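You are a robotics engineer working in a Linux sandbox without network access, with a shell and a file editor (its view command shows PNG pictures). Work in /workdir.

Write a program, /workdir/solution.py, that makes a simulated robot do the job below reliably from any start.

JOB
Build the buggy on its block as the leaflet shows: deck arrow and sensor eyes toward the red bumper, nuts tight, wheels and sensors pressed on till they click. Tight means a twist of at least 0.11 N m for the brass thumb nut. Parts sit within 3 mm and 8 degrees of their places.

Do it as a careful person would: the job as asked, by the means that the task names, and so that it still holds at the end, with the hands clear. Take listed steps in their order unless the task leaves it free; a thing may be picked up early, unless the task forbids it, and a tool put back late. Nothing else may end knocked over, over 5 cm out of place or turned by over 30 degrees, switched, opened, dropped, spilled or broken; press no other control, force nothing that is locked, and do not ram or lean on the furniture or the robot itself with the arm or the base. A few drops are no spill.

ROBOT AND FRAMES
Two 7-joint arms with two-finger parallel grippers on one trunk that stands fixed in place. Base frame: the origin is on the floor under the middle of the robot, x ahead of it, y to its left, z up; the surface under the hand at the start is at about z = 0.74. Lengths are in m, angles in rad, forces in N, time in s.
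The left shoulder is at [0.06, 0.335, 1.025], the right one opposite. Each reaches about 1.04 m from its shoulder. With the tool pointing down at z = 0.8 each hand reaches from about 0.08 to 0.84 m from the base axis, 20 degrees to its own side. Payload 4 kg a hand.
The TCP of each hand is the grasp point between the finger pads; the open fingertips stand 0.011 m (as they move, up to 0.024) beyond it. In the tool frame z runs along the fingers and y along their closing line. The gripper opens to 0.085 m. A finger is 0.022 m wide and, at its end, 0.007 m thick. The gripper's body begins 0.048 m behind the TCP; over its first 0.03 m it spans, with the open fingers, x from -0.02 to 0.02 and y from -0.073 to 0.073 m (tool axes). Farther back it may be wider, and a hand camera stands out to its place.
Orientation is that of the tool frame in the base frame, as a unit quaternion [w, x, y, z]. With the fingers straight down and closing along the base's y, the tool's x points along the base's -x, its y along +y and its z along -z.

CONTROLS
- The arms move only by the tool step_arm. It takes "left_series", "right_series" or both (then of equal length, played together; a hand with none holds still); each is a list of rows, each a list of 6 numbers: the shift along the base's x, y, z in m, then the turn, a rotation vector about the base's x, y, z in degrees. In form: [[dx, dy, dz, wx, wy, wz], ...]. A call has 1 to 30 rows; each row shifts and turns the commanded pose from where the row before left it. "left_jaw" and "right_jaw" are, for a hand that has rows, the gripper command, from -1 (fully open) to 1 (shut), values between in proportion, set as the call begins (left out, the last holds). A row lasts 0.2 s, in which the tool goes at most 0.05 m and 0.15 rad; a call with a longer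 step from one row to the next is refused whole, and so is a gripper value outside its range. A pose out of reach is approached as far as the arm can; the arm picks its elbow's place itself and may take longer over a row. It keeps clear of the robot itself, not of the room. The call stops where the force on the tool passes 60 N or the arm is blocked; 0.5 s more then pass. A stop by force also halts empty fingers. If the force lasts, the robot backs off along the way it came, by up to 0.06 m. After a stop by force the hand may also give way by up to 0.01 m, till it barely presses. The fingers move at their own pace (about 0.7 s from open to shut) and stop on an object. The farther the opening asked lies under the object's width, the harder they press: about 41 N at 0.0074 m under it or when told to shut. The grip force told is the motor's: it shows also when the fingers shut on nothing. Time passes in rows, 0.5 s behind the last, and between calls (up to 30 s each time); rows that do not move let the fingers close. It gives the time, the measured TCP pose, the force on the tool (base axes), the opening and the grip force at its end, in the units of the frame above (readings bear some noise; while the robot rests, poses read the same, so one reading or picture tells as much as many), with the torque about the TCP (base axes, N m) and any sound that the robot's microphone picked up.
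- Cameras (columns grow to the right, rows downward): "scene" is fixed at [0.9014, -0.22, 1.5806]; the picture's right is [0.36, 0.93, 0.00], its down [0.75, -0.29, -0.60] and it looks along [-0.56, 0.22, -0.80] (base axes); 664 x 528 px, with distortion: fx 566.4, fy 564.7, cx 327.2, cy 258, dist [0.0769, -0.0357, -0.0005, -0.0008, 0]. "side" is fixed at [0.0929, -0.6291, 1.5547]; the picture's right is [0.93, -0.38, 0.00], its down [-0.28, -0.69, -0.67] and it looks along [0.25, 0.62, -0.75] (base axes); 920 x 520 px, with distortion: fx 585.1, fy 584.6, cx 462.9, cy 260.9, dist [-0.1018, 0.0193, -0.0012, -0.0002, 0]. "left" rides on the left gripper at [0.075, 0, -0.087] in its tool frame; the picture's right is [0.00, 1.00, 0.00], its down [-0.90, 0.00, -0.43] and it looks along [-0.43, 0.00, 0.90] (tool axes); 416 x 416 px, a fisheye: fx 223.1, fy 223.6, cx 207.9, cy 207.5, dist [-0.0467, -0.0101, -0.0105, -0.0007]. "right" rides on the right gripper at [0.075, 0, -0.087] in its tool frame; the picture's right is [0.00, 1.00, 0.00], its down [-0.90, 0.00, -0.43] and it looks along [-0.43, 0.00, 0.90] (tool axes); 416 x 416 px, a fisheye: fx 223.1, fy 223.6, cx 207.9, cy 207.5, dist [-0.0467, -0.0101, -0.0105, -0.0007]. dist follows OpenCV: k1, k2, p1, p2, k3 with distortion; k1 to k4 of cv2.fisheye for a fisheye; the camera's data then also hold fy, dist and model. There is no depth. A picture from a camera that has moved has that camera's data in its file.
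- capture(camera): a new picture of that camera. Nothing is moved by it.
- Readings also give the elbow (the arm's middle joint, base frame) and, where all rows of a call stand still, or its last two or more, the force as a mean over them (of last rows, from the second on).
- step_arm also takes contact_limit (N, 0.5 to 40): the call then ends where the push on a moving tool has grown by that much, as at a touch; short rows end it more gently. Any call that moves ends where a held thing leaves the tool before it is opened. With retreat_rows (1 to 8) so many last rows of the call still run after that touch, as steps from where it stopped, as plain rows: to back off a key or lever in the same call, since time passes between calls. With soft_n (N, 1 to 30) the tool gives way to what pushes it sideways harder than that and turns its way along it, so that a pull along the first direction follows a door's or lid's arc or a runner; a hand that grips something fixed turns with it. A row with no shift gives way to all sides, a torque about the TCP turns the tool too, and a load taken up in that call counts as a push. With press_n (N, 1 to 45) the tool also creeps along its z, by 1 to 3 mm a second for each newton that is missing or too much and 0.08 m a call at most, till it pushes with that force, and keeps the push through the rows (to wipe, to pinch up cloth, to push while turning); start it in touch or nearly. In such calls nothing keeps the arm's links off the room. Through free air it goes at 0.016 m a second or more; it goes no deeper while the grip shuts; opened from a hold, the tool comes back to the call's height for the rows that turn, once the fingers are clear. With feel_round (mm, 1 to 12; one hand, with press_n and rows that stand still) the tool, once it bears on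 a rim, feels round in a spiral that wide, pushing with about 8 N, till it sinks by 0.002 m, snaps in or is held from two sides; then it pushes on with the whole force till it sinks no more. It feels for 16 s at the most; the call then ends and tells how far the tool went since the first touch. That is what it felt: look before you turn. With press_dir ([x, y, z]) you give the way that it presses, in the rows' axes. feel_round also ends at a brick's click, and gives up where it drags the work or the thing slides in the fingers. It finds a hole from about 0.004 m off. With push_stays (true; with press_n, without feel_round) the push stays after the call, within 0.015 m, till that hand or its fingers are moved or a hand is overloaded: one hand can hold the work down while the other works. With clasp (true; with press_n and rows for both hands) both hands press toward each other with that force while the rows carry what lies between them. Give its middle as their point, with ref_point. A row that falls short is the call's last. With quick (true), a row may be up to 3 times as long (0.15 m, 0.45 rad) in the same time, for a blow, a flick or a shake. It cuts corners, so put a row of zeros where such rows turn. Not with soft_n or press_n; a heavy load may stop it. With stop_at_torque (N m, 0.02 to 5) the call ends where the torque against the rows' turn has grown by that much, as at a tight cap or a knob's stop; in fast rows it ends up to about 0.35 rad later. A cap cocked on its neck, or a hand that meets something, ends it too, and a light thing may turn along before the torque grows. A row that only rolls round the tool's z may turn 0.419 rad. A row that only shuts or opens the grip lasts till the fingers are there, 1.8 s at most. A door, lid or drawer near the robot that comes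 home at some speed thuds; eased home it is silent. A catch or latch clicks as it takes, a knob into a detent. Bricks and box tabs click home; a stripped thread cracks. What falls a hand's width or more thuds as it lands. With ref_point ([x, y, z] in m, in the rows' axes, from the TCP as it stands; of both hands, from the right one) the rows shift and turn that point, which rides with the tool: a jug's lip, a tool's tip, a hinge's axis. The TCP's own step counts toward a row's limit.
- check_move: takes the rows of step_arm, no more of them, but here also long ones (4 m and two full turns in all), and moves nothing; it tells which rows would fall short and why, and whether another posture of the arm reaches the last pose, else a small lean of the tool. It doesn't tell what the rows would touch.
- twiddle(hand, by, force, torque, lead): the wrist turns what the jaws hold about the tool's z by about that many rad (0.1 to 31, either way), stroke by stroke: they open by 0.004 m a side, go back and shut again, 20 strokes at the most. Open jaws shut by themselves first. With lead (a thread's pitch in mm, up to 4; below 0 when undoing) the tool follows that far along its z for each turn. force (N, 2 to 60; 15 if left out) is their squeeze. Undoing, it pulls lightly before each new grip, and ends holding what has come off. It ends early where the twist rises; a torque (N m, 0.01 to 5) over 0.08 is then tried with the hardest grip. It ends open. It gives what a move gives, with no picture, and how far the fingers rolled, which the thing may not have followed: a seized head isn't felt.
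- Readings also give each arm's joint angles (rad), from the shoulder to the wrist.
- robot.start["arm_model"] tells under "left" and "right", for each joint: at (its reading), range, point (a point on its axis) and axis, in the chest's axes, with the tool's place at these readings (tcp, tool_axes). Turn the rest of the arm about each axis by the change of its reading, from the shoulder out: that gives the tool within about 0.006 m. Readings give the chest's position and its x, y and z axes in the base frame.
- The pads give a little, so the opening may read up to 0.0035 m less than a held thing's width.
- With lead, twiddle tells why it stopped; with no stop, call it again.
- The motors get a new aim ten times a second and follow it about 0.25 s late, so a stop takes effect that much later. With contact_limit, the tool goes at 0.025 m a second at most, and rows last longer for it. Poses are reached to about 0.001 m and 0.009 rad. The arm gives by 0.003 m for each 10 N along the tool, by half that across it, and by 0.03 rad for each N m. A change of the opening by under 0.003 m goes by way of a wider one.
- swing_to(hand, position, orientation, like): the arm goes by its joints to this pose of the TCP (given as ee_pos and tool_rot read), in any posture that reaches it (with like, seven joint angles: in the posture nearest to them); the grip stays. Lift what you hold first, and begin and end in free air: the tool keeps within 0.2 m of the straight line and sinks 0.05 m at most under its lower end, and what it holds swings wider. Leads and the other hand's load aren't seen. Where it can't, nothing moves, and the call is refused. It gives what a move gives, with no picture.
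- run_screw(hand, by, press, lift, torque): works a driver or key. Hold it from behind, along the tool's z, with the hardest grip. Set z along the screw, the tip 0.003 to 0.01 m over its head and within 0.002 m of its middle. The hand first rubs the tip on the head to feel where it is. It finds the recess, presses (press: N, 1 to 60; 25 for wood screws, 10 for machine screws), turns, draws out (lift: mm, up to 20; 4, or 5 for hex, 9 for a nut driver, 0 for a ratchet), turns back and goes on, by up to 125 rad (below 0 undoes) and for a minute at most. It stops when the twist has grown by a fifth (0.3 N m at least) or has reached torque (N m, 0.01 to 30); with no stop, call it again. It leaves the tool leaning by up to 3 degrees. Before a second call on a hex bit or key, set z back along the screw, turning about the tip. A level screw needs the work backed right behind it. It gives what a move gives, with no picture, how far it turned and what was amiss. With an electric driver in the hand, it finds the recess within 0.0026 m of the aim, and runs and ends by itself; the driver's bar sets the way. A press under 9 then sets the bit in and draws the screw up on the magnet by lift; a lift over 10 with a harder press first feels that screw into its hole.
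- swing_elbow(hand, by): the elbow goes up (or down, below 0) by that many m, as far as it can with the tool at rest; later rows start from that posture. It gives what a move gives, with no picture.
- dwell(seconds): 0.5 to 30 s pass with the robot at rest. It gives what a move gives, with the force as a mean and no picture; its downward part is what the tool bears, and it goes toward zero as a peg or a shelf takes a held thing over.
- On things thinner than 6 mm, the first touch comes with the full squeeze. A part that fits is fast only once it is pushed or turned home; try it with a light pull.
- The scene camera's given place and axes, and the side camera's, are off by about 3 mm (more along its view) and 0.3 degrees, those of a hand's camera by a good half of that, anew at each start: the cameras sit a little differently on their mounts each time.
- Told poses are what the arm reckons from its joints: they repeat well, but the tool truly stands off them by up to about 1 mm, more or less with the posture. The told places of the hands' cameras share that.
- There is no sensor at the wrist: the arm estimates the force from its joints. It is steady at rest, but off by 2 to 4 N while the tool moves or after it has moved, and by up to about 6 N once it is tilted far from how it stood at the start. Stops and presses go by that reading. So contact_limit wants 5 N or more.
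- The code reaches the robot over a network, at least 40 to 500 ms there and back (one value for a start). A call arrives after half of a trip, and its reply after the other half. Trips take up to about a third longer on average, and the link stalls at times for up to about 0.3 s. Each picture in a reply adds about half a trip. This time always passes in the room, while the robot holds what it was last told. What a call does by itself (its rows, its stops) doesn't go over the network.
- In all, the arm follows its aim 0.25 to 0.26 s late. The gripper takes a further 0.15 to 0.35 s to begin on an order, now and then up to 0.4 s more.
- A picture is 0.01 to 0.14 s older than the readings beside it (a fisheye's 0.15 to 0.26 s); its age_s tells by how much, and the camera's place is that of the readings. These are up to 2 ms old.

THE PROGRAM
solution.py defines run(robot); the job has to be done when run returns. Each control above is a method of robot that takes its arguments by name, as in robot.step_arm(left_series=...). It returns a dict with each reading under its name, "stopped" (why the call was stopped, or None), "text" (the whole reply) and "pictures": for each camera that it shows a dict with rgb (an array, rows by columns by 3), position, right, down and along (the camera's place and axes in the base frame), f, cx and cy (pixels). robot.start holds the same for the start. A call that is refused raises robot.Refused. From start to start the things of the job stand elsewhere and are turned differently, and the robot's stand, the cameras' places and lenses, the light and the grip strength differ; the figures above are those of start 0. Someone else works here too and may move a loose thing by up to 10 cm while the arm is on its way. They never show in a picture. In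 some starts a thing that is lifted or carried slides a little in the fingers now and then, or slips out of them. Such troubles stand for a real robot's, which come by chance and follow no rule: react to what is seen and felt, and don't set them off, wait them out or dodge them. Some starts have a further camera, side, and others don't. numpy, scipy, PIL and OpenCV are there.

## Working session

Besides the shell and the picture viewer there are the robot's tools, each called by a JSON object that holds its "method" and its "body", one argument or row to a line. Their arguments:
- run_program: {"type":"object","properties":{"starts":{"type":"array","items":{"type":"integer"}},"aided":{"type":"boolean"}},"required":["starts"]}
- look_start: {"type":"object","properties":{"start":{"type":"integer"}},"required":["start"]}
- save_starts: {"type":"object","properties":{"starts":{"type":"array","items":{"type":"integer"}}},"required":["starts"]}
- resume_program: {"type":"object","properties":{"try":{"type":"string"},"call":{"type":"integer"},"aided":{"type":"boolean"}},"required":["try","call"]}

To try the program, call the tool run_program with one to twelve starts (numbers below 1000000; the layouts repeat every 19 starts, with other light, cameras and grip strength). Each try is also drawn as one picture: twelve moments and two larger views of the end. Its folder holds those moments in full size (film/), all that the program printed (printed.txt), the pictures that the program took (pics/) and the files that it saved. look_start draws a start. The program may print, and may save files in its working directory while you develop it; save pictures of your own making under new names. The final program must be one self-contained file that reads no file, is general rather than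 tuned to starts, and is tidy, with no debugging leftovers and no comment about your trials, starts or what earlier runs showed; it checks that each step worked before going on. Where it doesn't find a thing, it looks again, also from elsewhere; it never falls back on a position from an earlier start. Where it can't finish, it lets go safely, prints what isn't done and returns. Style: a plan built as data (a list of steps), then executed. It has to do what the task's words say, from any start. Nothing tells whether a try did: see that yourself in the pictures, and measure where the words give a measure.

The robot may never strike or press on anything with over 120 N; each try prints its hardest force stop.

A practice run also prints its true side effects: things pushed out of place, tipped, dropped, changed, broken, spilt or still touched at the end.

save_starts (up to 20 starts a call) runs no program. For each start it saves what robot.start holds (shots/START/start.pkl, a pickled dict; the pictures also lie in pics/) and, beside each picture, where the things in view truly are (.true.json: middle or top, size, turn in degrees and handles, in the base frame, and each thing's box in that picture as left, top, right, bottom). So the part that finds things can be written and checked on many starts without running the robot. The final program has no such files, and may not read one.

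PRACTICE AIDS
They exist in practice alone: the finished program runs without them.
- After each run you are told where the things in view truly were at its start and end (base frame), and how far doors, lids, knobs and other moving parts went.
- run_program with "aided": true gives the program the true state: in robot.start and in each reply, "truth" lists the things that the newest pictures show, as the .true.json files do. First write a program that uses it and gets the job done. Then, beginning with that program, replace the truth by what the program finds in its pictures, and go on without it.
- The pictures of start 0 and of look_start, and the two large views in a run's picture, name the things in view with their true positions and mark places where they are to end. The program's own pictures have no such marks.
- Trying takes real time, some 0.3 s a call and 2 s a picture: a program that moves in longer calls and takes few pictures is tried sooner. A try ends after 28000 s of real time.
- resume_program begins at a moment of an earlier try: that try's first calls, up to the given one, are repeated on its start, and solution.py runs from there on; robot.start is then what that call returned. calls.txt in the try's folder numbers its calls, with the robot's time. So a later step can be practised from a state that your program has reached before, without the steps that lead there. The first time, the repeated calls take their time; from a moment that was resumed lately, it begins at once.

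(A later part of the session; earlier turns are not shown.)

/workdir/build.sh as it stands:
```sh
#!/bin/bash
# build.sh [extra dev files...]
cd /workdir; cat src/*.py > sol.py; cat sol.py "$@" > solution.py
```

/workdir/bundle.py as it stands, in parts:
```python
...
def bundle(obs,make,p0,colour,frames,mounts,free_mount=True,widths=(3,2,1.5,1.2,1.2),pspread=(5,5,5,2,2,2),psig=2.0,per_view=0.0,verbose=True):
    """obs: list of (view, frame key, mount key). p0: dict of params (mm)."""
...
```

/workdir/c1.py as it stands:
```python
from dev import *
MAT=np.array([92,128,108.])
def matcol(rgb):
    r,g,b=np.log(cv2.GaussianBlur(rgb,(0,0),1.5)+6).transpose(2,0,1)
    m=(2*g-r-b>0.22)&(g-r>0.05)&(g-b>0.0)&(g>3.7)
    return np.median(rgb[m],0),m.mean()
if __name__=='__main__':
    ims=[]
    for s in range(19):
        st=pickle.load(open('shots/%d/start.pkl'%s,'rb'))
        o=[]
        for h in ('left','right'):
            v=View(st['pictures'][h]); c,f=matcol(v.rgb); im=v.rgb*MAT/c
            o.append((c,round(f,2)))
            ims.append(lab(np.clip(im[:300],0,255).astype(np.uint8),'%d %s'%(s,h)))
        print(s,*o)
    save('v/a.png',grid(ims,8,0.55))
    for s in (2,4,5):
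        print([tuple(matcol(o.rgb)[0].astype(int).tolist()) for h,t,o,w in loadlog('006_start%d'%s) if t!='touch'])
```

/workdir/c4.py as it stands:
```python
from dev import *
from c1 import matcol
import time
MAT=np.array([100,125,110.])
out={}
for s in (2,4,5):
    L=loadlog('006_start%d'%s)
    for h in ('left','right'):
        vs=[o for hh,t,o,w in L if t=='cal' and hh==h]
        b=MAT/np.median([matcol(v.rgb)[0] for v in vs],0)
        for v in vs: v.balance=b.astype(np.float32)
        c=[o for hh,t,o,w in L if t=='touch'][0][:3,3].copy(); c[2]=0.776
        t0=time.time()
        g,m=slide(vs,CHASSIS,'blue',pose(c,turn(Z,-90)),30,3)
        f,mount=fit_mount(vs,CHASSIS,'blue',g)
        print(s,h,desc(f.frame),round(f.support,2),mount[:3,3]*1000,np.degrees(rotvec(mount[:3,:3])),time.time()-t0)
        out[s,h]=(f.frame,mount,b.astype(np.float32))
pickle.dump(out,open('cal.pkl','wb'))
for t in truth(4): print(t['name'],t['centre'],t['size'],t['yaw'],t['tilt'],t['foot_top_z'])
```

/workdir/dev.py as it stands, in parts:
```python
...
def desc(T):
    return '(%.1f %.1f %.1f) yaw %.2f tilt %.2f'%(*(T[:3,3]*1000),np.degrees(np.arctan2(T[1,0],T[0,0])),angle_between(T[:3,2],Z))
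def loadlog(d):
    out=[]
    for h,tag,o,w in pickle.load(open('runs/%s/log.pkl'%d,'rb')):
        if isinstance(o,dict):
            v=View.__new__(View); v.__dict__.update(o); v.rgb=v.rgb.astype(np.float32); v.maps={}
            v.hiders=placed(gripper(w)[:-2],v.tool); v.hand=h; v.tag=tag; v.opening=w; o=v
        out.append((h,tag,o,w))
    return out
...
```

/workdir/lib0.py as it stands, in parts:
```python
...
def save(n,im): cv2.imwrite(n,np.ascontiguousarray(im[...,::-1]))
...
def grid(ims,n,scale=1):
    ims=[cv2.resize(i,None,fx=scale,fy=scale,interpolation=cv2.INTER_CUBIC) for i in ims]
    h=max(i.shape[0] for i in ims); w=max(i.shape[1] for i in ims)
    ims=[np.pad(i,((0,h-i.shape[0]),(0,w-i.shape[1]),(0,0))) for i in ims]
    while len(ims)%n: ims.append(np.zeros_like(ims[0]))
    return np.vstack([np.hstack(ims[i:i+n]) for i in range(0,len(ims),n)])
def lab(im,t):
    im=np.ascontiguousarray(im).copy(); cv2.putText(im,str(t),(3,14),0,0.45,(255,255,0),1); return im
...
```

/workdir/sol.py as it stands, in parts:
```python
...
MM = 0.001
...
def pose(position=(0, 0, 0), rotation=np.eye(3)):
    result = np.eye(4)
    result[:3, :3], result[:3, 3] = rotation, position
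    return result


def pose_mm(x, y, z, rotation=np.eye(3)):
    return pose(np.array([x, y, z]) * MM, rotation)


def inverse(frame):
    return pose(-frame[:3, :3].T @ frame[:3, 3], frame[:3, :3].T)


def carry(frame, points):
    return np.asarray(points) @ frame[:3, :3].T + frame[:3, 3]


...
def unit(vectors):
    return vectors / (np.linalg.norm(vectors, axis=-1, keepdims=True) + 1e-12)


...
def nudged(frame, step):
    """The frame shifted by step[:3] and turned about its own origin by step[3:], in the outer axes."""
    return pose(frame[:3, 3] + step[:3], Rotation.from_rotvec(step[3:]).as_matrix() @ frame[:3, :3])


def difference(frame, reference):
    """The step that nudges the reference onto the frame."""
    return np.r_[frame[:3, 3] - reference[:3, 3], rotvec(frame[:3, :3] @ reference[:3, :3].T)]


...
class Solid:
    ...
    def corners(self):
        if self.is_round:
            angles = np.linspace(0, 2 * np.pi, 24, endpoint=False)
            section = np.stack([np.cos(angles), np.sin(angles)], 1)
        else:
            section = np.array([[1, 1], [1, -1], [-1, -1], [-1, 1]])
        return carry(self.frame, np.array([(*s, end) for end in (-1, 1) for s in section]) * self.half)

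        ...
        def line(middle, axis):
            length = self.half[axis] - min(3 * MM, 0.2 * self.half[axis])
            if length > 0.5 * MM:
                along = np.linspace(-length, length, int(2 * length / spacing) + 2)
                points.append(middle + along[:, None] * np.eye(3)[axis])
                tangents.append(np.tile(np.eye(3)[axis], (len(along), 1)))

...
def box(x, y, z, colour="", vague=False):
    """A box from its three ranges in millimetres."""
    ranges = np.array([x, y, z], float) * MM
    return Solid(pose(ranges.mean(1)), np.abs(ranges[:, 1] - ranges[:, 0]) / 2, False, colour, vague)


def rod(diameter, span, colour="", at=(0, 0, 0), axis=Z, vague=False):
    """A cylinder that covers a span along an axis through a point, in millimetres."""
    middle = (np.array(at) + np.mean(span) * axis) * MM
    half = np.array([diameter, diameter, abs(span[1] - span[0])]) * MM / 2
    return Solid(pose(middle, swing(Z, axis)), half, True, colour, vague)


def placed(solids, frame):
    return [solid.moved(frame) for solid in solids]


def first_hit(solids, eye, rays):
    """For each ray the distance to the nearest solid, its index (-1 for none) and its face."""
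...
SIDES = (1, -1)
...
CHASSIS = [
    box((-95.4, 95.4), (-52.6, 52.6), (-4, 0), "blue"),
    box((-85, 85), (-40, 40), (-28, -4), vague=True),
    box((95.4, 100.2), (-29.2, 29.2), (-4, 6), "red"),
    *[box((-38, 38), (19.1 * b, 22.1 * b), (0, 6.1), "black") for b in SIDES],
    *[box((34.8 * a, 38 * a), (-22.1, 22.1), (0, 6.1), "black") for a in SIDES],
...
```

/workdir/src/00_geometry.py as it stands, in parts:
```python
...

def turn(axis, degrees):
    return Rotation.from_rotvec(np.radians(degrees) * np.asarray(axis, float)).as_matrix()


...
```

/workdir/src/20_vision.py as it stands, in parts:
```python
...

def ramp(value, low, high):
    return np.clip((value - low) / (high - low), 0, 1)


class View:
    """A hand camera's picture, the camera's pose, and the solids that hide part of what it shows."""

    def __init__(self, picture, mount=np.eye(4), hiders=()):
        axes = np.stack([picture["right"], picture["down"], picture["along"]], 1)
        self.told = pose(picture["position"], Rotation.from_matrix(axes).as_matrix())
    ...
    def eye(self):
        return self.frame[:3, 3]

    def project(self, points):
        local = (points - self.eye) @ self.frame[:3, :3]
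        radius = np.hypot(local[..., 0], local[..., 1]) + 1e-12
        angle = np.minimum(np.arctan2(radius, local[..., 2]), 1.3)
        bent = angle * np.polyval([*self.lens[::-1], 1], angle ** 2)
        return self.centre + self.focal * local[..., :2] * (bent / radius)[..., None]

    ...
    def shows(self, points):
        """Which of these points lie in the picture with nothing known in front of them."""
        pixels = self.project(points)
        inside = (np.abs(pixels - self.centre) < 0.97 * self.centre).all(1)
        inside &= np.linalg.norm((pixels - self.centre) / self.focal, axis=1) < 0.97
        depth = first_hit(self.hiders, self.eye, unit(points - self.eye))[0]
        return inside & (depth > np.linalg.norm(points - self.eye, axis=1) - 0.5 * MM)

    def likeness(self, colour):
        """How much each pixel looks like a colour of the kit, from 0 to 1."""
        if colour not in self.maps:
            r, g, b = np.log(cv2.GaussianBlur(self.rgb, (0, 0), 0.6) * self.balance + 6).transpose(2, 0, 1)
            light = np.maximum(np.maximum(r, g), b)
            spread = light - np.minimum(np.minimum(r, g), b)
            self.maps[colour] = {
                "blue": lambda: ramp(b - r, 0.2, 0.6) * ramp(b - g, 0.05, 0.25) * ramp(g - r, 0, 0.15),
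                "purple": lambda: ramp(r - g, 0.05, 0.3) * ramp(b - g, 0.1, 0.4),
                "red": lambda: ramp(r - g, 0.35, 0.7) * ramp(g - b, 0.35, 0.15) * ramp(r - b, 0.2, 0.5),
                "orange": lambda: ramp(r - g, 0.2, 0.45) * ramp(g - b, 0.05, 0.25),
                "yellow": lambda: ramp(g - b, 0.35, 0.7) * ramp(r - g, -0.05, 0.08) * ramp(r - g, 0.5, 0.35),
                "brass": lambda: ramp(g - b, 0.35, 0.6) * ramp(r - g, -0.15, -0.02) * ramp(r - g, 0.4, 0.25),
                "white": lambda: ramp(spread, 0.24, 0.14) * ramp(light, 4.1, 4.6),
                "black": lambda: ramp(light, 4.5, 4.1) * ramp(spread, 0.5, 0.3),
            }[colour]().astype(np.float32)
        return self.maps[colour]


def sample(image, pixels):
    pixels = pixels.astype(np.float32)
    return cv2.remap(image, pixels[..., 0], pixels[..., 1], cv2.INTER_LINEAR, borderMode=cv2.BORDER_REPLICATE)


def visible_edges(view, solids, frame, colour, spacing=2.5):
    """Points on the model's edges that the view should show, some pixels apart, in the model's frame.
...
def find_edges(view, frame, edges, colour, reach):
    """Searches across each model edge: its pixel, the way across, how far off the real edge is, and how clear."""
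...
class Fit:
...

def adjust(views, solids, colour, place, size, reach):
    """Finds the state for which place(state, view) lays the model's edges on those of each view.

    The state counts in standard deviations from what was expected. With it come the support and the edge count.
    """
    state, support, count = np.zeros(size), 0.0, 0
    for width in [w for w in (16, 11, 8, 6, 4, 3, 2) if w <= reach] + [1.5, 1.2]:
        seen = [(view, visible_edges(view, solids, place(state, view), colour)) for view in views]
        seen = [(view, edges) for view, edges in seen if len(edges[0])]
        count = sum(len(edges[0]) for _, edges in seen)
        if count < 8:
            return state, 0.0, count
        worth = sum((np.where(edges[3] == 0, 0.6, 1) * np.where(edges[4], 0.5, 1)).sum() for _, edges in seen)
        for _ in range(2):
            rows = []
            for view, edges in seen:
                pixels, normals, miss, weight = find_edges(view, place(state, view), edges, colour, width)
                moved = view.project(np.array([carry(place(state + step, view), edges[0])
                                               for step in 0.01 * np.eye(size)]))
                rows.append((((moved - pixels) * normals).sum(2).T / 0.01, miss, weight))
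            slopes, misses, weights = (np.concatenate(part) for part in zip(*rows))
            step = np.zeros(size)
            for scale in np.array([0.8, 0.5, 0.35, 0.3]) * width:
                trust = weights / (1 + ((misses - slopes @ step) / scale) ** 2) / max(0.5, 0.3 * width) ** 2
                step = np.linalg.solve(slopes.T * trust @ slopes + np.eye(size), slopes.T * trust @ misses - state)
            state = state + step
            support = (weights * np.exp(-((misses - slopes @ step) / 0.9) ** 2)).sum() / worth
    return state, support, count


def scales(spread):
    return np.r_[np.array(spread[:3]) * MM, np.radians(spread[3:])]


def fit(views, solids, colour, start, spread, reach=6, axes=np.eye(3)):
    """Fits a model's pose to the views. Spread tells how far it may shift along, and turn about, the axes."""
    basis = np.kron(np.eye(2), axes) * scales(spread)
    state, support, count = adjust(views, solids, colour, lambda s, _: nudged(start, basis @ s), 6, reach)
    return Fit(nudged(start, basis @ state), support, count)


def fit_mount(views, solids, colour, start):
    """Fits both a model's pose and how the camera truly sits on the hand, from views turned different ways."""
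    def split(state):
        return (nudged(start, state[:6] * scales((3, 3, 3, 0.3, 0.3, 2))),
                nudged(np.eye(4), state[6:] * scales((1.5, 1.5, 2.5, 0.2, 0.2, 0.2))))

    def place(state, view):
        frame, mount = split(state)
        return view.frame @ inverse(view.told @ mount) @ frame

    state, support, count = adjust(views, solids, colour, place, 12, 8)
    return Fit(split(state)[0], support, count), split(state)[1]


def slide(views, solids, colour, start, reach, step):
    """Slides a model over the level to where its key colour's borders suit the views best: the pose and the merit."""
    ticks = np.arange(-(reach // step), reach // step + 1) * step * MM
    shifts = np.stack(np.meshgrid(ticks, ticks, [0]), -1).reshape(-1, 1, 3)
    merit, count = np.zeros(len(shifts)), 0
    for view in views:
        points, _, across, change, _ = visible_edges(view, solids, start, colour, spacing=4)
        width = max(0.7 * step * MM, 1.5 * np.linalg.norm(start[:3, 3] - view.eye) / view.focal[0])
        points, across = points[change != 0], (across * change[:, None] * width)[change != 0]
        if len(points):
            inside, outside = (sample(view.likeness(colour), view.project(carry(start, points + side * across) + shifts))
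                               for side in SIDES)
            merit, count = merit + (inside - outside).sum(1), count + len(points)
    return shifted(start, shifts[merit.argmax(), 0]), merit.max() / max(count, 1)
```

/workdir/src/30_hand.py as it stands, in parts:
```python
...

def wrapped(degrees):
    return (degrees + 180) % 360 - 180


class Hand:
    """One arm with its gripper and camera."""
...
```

```bash
cd /workdir && python3 - <<'EOF'
s=open('src/20_vision.py').read()
a=s.index('def adjust('); b=s.index('def slide(')
s=s[:a]+'''def scales(spread):
    return np.r_[np.array(spread[:3]) * MM, np.radians(spread[3:])]


def fit(views, solids, colour, start, spread, reach=6, axes=np.eye(3)):
    """Fits a model's pose to the views. Spread tells how far it may shift along, and turn about, the axes."""
    frame, basis = start, np.kron(np.eye(2), axes) * scales(spread)
    state, support, count = np.zeros(6), 0.0, 0
    for width in [w for w in (16, 11, 8, 6, 4, 3, 2) if w <= reach] + [1.5, 1.2]:
        seen = [(view, visible_edges(view, solids, frame, colour)) for view in views]
        seen = [(view, edges) for view, edges in seen if len(edges[0])]
        count = sum(len(edges[0]) for _, edges in seen)
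        if count < 8:
            return Fit(frame, 0.0, count)
        worth = sum((np.where(edges[3] == 0, 0.6, 1) * np.where(edges[4], 0.5, 1)).sum() for _, edges in seen)
        for _ in range(2):
            rows, trials = [], [nudged(frame, 0.01 * step) for step in basis.T]
            for view, edges in seen:
                pixels, normals, miss, weight = find_edges(view, frame, edges, colour, width)
                moved = view.project(np.array([carry(trial, edges[0]) for trial in trials]))
                rows.append((((moved - pixels) * normals).sum(2).T / 0.01, miss, weight))
            slopes, misses, weights = (np.concatenate(part) for part in zip(*rows))
            step = np.zeros(6)
            for scale in np.array([0.8, 0.5, 0.35, 0.3]) * width:
                trust = weights / (1 + ((misses - slopes @ step) / scale) ** 2) / max(0.5, 0.3 * width) ** 2
                step = np.linalg.solve(slopes.T * trust @ slopes + np.eye(6), slopes.T * trust @ misses - state)
            state += step
            frame = nudged(start, basis @ state)
            support = (weights * np.exp(-((misses - slopes @ step) / 0.9) ** 2)).sum() / worth
    return Fit(frame, support, count)


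def fit_mount(views, frames):
    """How the camera truly sits on the hand, from where views turned different ways each saw the same thing."""
    def split(state):
        return (nudged(frames[0], state[:6] * scales((10, 10, 10, 0.3, 0.3, 5))),
                nudged(np.eye(4), state[6:] * scales((1.5, 1.5, 2.5, 0.2, 0.2, 0.2))))

    def misfit(state):
        thing, mount = split(state)
        errors = [difference(view.told @ mount @ inverse(view.frame) @ frame, thing) for view, frame in zip(views, frames)]
        return np.r_[np.ravel(errors / scales((0.3, 0.3, 0.4, 0.3, 0.3, 0.1))), state]

    return split(least_squares(misfit, np.zeros(12), loss="soft_l1", f_scale=2).x)


'''+s[b:]
open('src/20_vision.py','w').write(s)
s=open('c4.py').read()
s=s.replace("        f,mount=fit_mount(vs,CHASSIS,'blue',g)\n","        fs=[fit([v],CHASSIS,'blue',slide([v],CHASSIS,'blue',g,6,2)[0],(4,4,4,0.5,0.5,2),6) for v in vs]; T,mount=fit_mount(vs,[f.frame for f in fs]); f=Fit(T,min(f.support for f in fs),0)\n        if s==5: print(np.array([difference(v.told@mount@inverse(v.frame)@q.frame,T)/scales((1,)*6) for v,q in zip(vs,fs)]).round(2))\n")
s=s[:s.index('for t in truth')]
open('c4.py','w').write(s)
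EOF
./build.sh; python3 c4.py
```

```text
2 left (535.5 -70.1 776.6) yaw -89.91 tilt 0.19 0.54 [ 1.4881 -0.8062  3.155 ] [-0.023   0.1712  0.1193] 2.3140923976898193
2 right (535.8 -69.3 775.8) yaw -90.10 tilt 0.16 0.6 [0.3301 1.5753 1.468 ] [ 0.0165 -0.0574 -0.0713] 2.308899164199829
4 left (534.3 -20.7 776.0) yaw -90.23 tilt 0.08 0.55 [-0.0862  0.099  -2.1663] [-0.1248  0.0478  0.0056] 2.3508265018463135
4 right (535.0 -21.0 775.8) yaw -90.03 tilt 0.07 0.59 [-0.1344 -0.3564 -0.0721] [-0.0459  0.0519  0.0875] 2.196315288543701
[[-0.1   0.13 -0.03  0.02 -0.01  0.05]
 [ 0.04 -0.   -0.07 -0.12 -0.02 -0.05]
 [ 0.13 -0.01  0.22 -0.02 -0.03  0.  ]
 [ 0.01 -0.05 -0.19  0.32  0.13  0.02]
 [-0.08 -0.06  0.08  0.07 -0.05 -0.02]]
5 left (534.9 -70.1 775.8) yaw -89.93 tilt 0.20 0.5 [-0.3626  0.8162  0.7934] [-0.2016  0.1578  0.1228] 2.2363274097442627
[[-0.11 -0.45 -0.73 -0.06 -0.14 -0.06]
 [-0.26  0.29  0.19  0.12 -0.09  0.03]
 [ 0.14  0.09  0.01  0.03  0.09 -0.  ]
 [-0.07  0.22  0.01  0.29  0.24  0.26]
 [ 0.32 -0.22  0.38 -0.16  0.03 -0.16]]
5 right (534.8 -70.7 776.9) yaw -89.89 tilt 0.19 0.54 [-0.5751 -0.2601 -3.3354] [-0.126  -0.0384 -0.0301] 2.2556309700012207
```

```bash
cd /workdir && cat >> dev.py <<'EOF'
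def calviews(s,tags=('cal','survey','over')):
    C=pickle.load(open('cal.pkl','rb')); out=[]
    for h,t,v,w in loadlog('006_start%d'%s):
        if t in tags: v.frame=v.told@C[s,h][1]; v.balance=C[s,h][2]; out.append(v)
    return out
EOF
cat > c5.py <<'EOF'
from dev import *
from c1 import matcol
MAT=np.array([100,125,110.])
px=[]
for s in (2,4,5):
    for v in calviews(s): px.append((cv2.GaussianBlur(v.rgb,(0,0),0.6)*v.balance)[20:230,50:366].reshape(-1,3))
for s in range(19):
    st=pickle.load(open('shots/%d/start.pkl'%s,'rb'))
    for h in ('left','right'):
        v=View(st['pictures'][h]); px.append((cv2.GaussianBlur(v.rgb,(0,0),0.6)*MAT/matcol(v.rgb)[0])[60:230,50:366].reshape(-1,3))
px=np.vstack(px); px=px[px.max(1)>45]
r,g,b=np.log(px+6).T
N=900; u=((r-g+1.0)/2.2*N).astype(int); w=((1.3-(g-b))/2.2*N).astype(int); k=(u>=0)&(u<N)&(w>=0)&(w<N)
cnt=np.zeros((N,N)); np.add.at(cnt,(w[k],u[k]),1); col=np.zeros((N,N,3)); np.add.at(col,(w[k],u[k]),px[k])
cnt=cv2.GaussianBlur(cnt,(0,0),1.5); col=cv2.GaussianBlur(col,(0,0),1.5)/(cnt[...,None]+1e-9)
a=np.clip(col*1.2*np.clip(np.log10(cnt+1e-3)+1.5,0,1)[...,None],0,255).astype(np.uint8); d=cv2.applyColorMap(np.clip((np.log10(cnt+1e-3)+1)*60,0,255).astype(np.uint8),cv2.COLORMAP_TURBO)[...,::-1].copy()
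for im in (a,d):
    for t in np.arange(-1,1.3,0.2):
        c=int((t+1)/2.2*N); cv2.line(im,(c,0),(c,N),(90,90,90)); cv2.putText(im,'%.1f'%t,(c,N-5),0,0.4,(255,255,255))
        c=int((1.3-t)/2.2*N); cv2.line(im,(0,c),(N,c),(90,90,90)); cv2.putText(im,'%.1f'%t,(2,c),0,0.4,(255,255,255))
save('v/a.png',np.hstack([a,d]))
EOF
python3 c5.py
```

```text
(no output)
```

View /workdir/v/a.png

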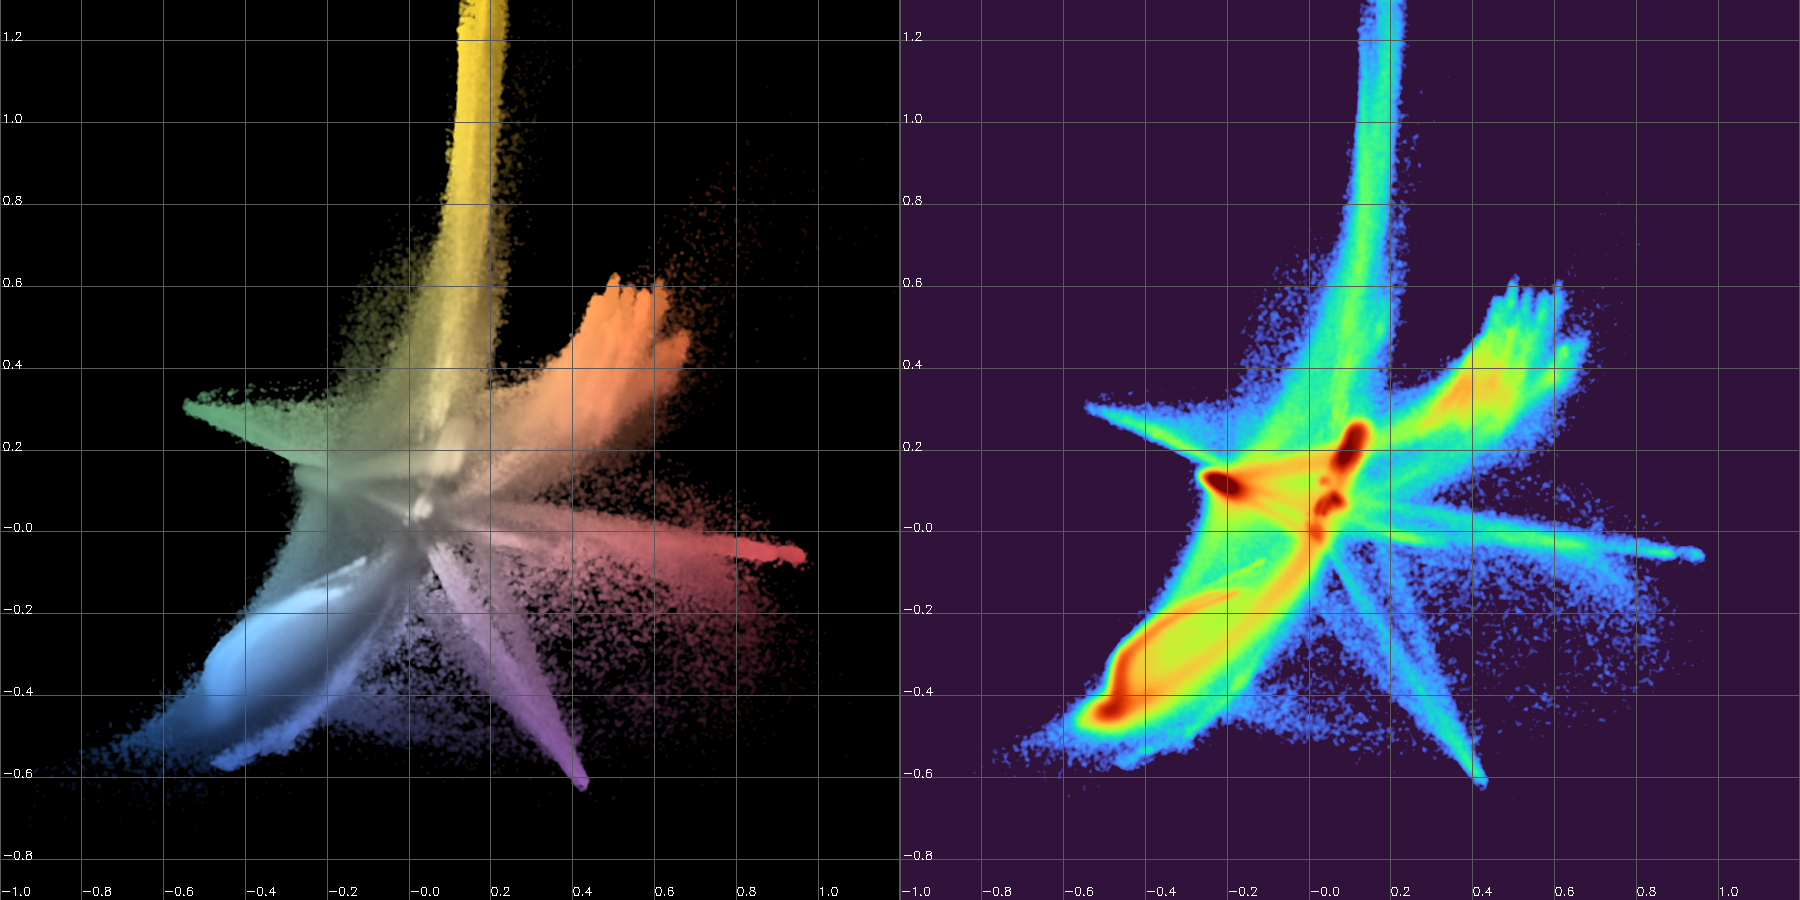

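```bash
cd /workdir && python3 - <<'EOF'
s=open('src/20_vision.py').read()
a=s.index('    def likeness('); b=s.index('def sample(')
s=s[:a]+'''    def likeness(self, colour):
        """How much each pixel looks like a colour of the kit, from 0 to 1."""
        if colour not in self.maps:
            r, g, b = np.log(cv2.GaussianBlur(self.rgb, (0, 0), 0.6) * self.balance + 6).transpose(2, 0, 1)
            tint, light = (r - g - 0.02) + 1j * (g - b - 0.02), np.maximum(np.maximum(r, g), b)
            if colour == "white":
                match = ramp(np.abs(tint), 0.15, 0.08) * ramp(light, 4.1, 4.5)
            elif colour == "black":
                match = ramp(np.abs(tint), 0.22, 0.12) * ramp(light, 4.9, 4.5)
            else:
                hue, width, depth = HUES[colour]
                off = np.abs(wrapped(np.degrees(np.angle(tint)) - hue))
                match = ramp(off, width + 8, width) * ramp(np.abs(tint), 0.55 * depth, depth) * ramp(light, 3, 3.5)
            self.maps[colour] = match.astype(np.float32)
        return self.maps[colour]

    def mat_balance(self):
        """The gains that give the green mat its known colour in this picture."""
        r, g, b = np.log(cv2.GaussianBlur(self.rgb, (0, 0), 1.5) + 6).transpose(2, 0, 1)
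        mat = (2 * g - r - b > 0.2) & (g > r + 0.03) & (g > b - 0.02) & (g > 3.7)
        return (MAT_RGB / np.median(self.rgb[mat], 0)).astype(np.float32) if mat.sum() > 3000 else None


'''+s[b:]
s=s.replace('''def ramp(value, low, high):
    return np.clip((value - low) / (high - low), 0, 1)
''','''MAT_RGB = np.array([100, 125, 110])
# Each colour's hue and half width in degrees, and its least depth, in the plane of log(r/g) and log(g/b).
HUES = {"red": (-8, 16, 0.35), "orange": (40, 12, 0.33), "yellow": (84, 12, 0.4), "brass": (88, 13, 0.32),
        "green": (157, 14, 0.17), "blue": (-140, 20, 0.22), "navy": (-120, 20, 0.25), "purple": (-57, 14, 0.25)}
''')
open('src/20_vision.py','w').write(s)
s=open('src/30_hand.py').read()
s=s.replace('''def wrapped(degrees):
    return (degrees + 180) % 360 - 180


''','')
open('src/30_hand.py','w').write(s)
s=open('src/00_geometry.py').read()
s=s.replace('''def turn(axis''','''def ramp(value, low, high):
    return np.clip((value - low) / (high - low), 0, 1)


def wrapped(degrees):
    return (degrees + 180) % 360 - 180


def turn(axis''',1)
open('src/00_geometry.py','w').write(s)
EOF
./build.sh; cat > c6.py <<'EOF'
from dev import *
ims=[]
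for s,ii in ((2,(6,7,9)),(4,(6,7,8)),(5,(6,9,15))):
    L=calviews(s)
    for i in ii:
        v=L[i]; a=np.clip(v.rgb*v.balance,0,255)
        m=sum(v.likeness(c)[...,None]*np.array(k) for c,k in (('white',(255,255,255)),('brass',(255,220,0)),('red',(255,0,0)),('navy',(0,0,255)),('purple',(200,0,255)),('orange',(200,90,0)),('green',(0,70,0))))
        ims+=[np.vstack([a[:270],np.clip(m,0,255)[:270]]).astype(np.uint8)]
save('v/a.png',grid(ims,5,0.95))
EOF
python3 c6.py
```

```text
(no output)
```

View /workdir/v/a.png

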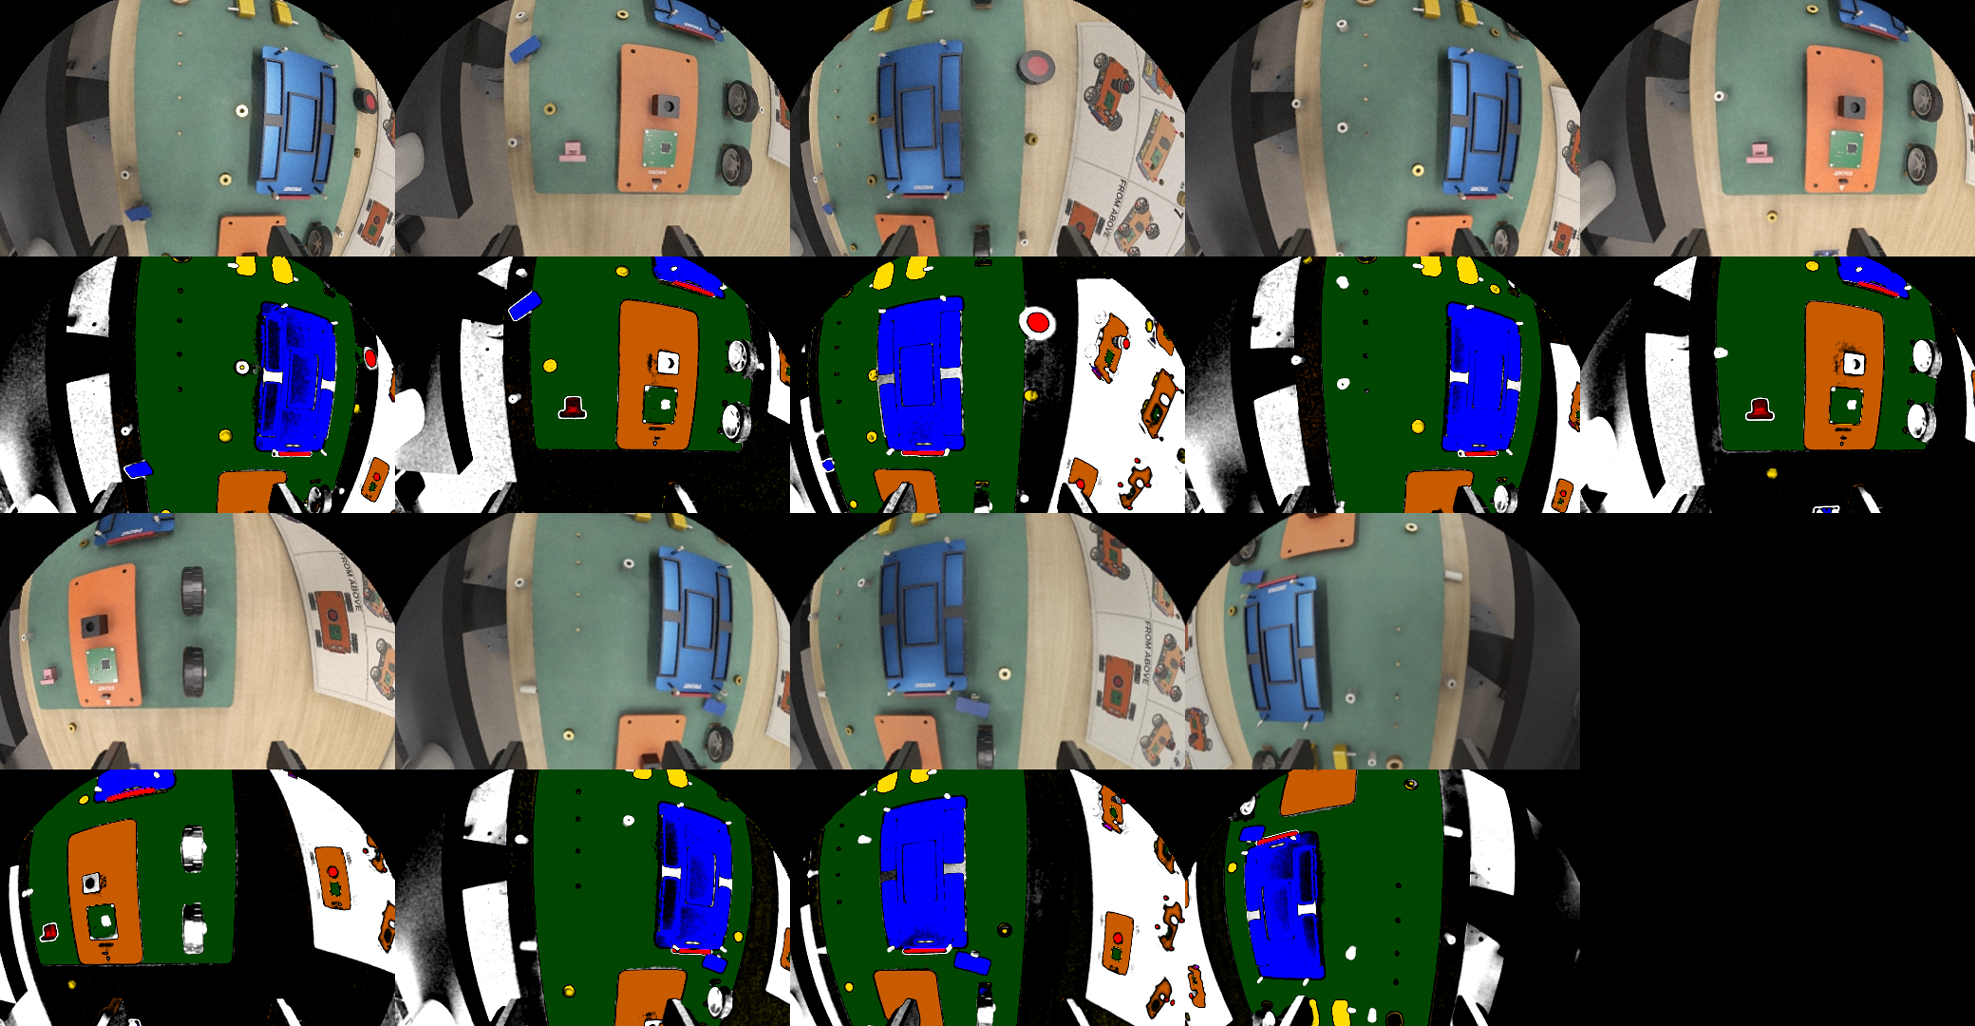

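```bash
cd /workdir && cat >> dev.py <<'EOF'
def aspic(v,gamma=0.75):
    return dict(position=v.eye,right=v.frame[:3,0],down=v.frame[:3,1],along=v.frame[:3,2],f=v.focal[0],fy=v.focal[1],cx=v.centre[0],cy=v.centre[1],dist=v.lens,model='fisheye',rgb=(255*np.clip(v.rgb*v.balance/255,0,1)**gamma).astype(np.uint8))
def wire(v,solids,size=400,margin=8,text='',gamma=0.75,col=(255,0,255)):
    allp=v.project(np.vstack([s.corners() for s in solids]))
    lo=np.clip(allp.min(0)-margin,0,415); hi=np.clip(allp.max(0)+margin,0,415); c=(lo+hi)/2; k=size/max((hi-lo).max(),20)
    M=np.array([[k,0,size/2-k*c[0]],[0,k,size/2-k*c[1]]])
    im=cv2.warpAffine(aspic(v,gamma)['rgb'],M,(size,size),flags=cv2.INTER_CUBIC)
    for s in solids:
        p=s.edges(v.eye,7*np.linalg.norm(s.frame[:3,3]-v.eye)/v.focal[0]/k)[0]
        p=p[first_hit(solids,v.eye,unit(p-v.eye))[0]>np.linalg.norm(p-v.eye,axis=1)-3e-4]
        for a in v.project(p): cv2.circle(im,tuple(np.round((a@M[:,:2].T+M[:,2])*16).astype(int)),13,col,-1,cv2.LINE_AA,4)
    return lab(im,text)
def nearest(vs,p,n):
    return sorted([v for v in vs if v.shows(np.array([p]))[0]],key=lambda v:np.linalg.norm(v.eye-p))[:n]
EOF
cat > c7.py <<'EOF'
from dev import *
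C=pickle.load(open('cal.pkl','rb'))
MATB=[box((-335,335),(-175,175),(-8,0),'green')]
for s in (2,4,5):
    vs=calviews(s,('survey',)); T=C[s,'left'][0]
    f=fit(vs,MATB,'green',T@pose_mm(0,-37,-28),(10,10,2,.2,.2,1),16)
    print(desc(inverse(T)@f.frame),f.support)
from bundle import bundle
vs=calviews(4,('survey',))
def make(L=335,W=175): return [box((-L,L),(-W,W),(-8,0),'green')]
vs=calviews(5,('survey',)); P,F,_,_=bundle([(v,0,v.hand) for v in vs],make,dict(L=335,W=175),'green',{0:f.frame},{h:C[5,h][1] for h in('left','right')},free_mount=False,widths=(11,6,3,2,1.5),psig=10)
Mt=F[0]; print(desc(Mt),desc(inverse(T)@Mt)); pickle.dump(Mt,open('mat5.pkl','wb'))
r=(-350,350,-190,190); res=0.4
a=np.arange(r[0],r[1],res); b=np.arange(r[2],r[3],res)
W=carry(Mt,np.stack([a[None,:]+0*b[:,None],b[:,None]+0*a[None,:],np.full((len(b),len(a)),5.)],-1)*MM); acc=0;n=0
for v in vs:
    w=v.shows(W.reshape(-1,3)).reshape(W.shape[:2])/np.linalg.norm(W-v.eye,axis=2)**8
    acc=acc+sample(v.rgb,v.project(W))*v.balance*w[...,None]; n=n+w
im=np.clip(acc/n[...,None]*1.2,0,255).astype(np.uint8)
for x in range(-340,341,20): c=int((x-r[0])/res); cv2.line(im,(c,0),(c,10),(255,0,0)); cv2.putText(im,str(x),(c-14,22),0,0.35,(255,0,0))
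for y in range(-180,181,20): c=int((y-r[2])/res); cv2.line(im,(0,c),(10,c),(255,0,0)); cv2.putText(im,str(y),(12,c+4),0,0.35,(255,0,0))
save('v/a.png',im)
EOF
python3 c7.py
```

```text
(-6.2 -45.5 -33.6) yaw -0.07 tilt 1.48 0.2304034101351682
(-6.8 -45.1 -33.6) yaw 0.19 tilt 1.42 0.25852332448538473
(-7.3 -45.6 -33.0) yaw -0.15 tilt 1.07 0.24226918795336386
11 2028 med 0.303
6 2043 med 0.257
3 2007 med 0.232
2 1960 med 0.229
1.5 1959 med 0.228
L=339.24,W=169.43 | sd [0.11 0.07]
(494.6 -70.2 748.0) yaw -90.04 tilt 0.43 (-0.1 -40.3 -27.8) yaw -0.12 tilt 0.44
```

View /workdir/v/a.png

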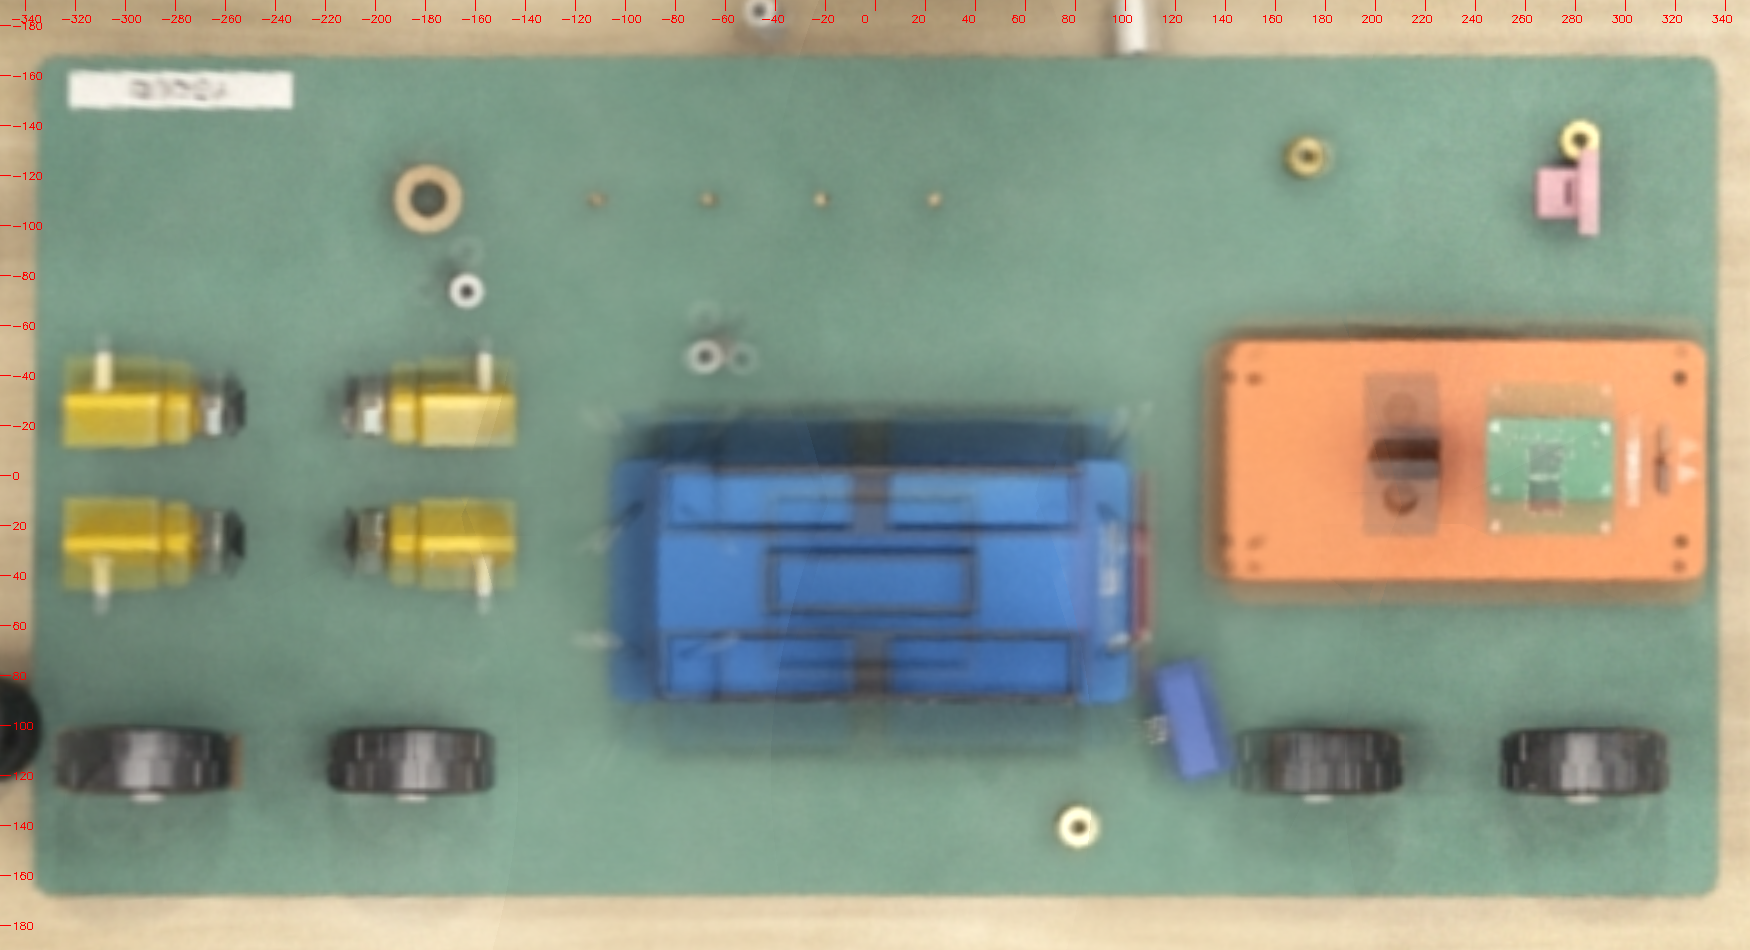

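```bash
cd /workdir && cat > c8.py <<'EOF'
from dev import *
C=pickle.load(open('cal.pkl','rb'))
ims=[]
for s in (2,4):
    Mt=C[s,'right'][0]@pose_mm(0,-40,-28); Mt=pose(Mt[:3,3],turn(Z,-90)); vs=calviews(s)
    for S in ([rod(26,(0,10),at=(-181,-112,0))],[rod(3.5,(0,8),at=(-67.5,-112,0))],[box((268,283),(-123,-103),(0,8)),box((283,290),(-129,-97),(0,14))],[box((-186+a*22-4,-186+a*22+4),(105,127),(0,8)) for a in SIDES]+[rod(60,(-11,11),at=(-186,116,30),axis=Y)]):
        S=placed(S,Mt); c=np.mean([q.frame[:3,3] for q in S],0)
        nn=nearest(vs,c,9); nn=sorted(nn,key=lambda v:(v.eye[2]-c[2])/np.linalg.norm(v.eye-c)+2*np.linalg.norm(v.eye-c))[:3]
        ims+=[wire(v,S,300,10) for v in nn]
save('v/a.png',grid(ims,6))
ims=[]
for s in (2,4,5):
    st=pickle.load(open('shots/%d/start.pkl'%s,'rb')); ims.append(cv2.resize(st['pictures']['scene']['rgb'],(524,416)))
    vs=calviews(s,('survey',)); ims+=[aspic(vs[i],1)['rgb'] for i in (2,3,7)]
save('v/b.png',grid(ims,4,0.9))
EOF
python3 c8.py
```

```text
(no output)
```

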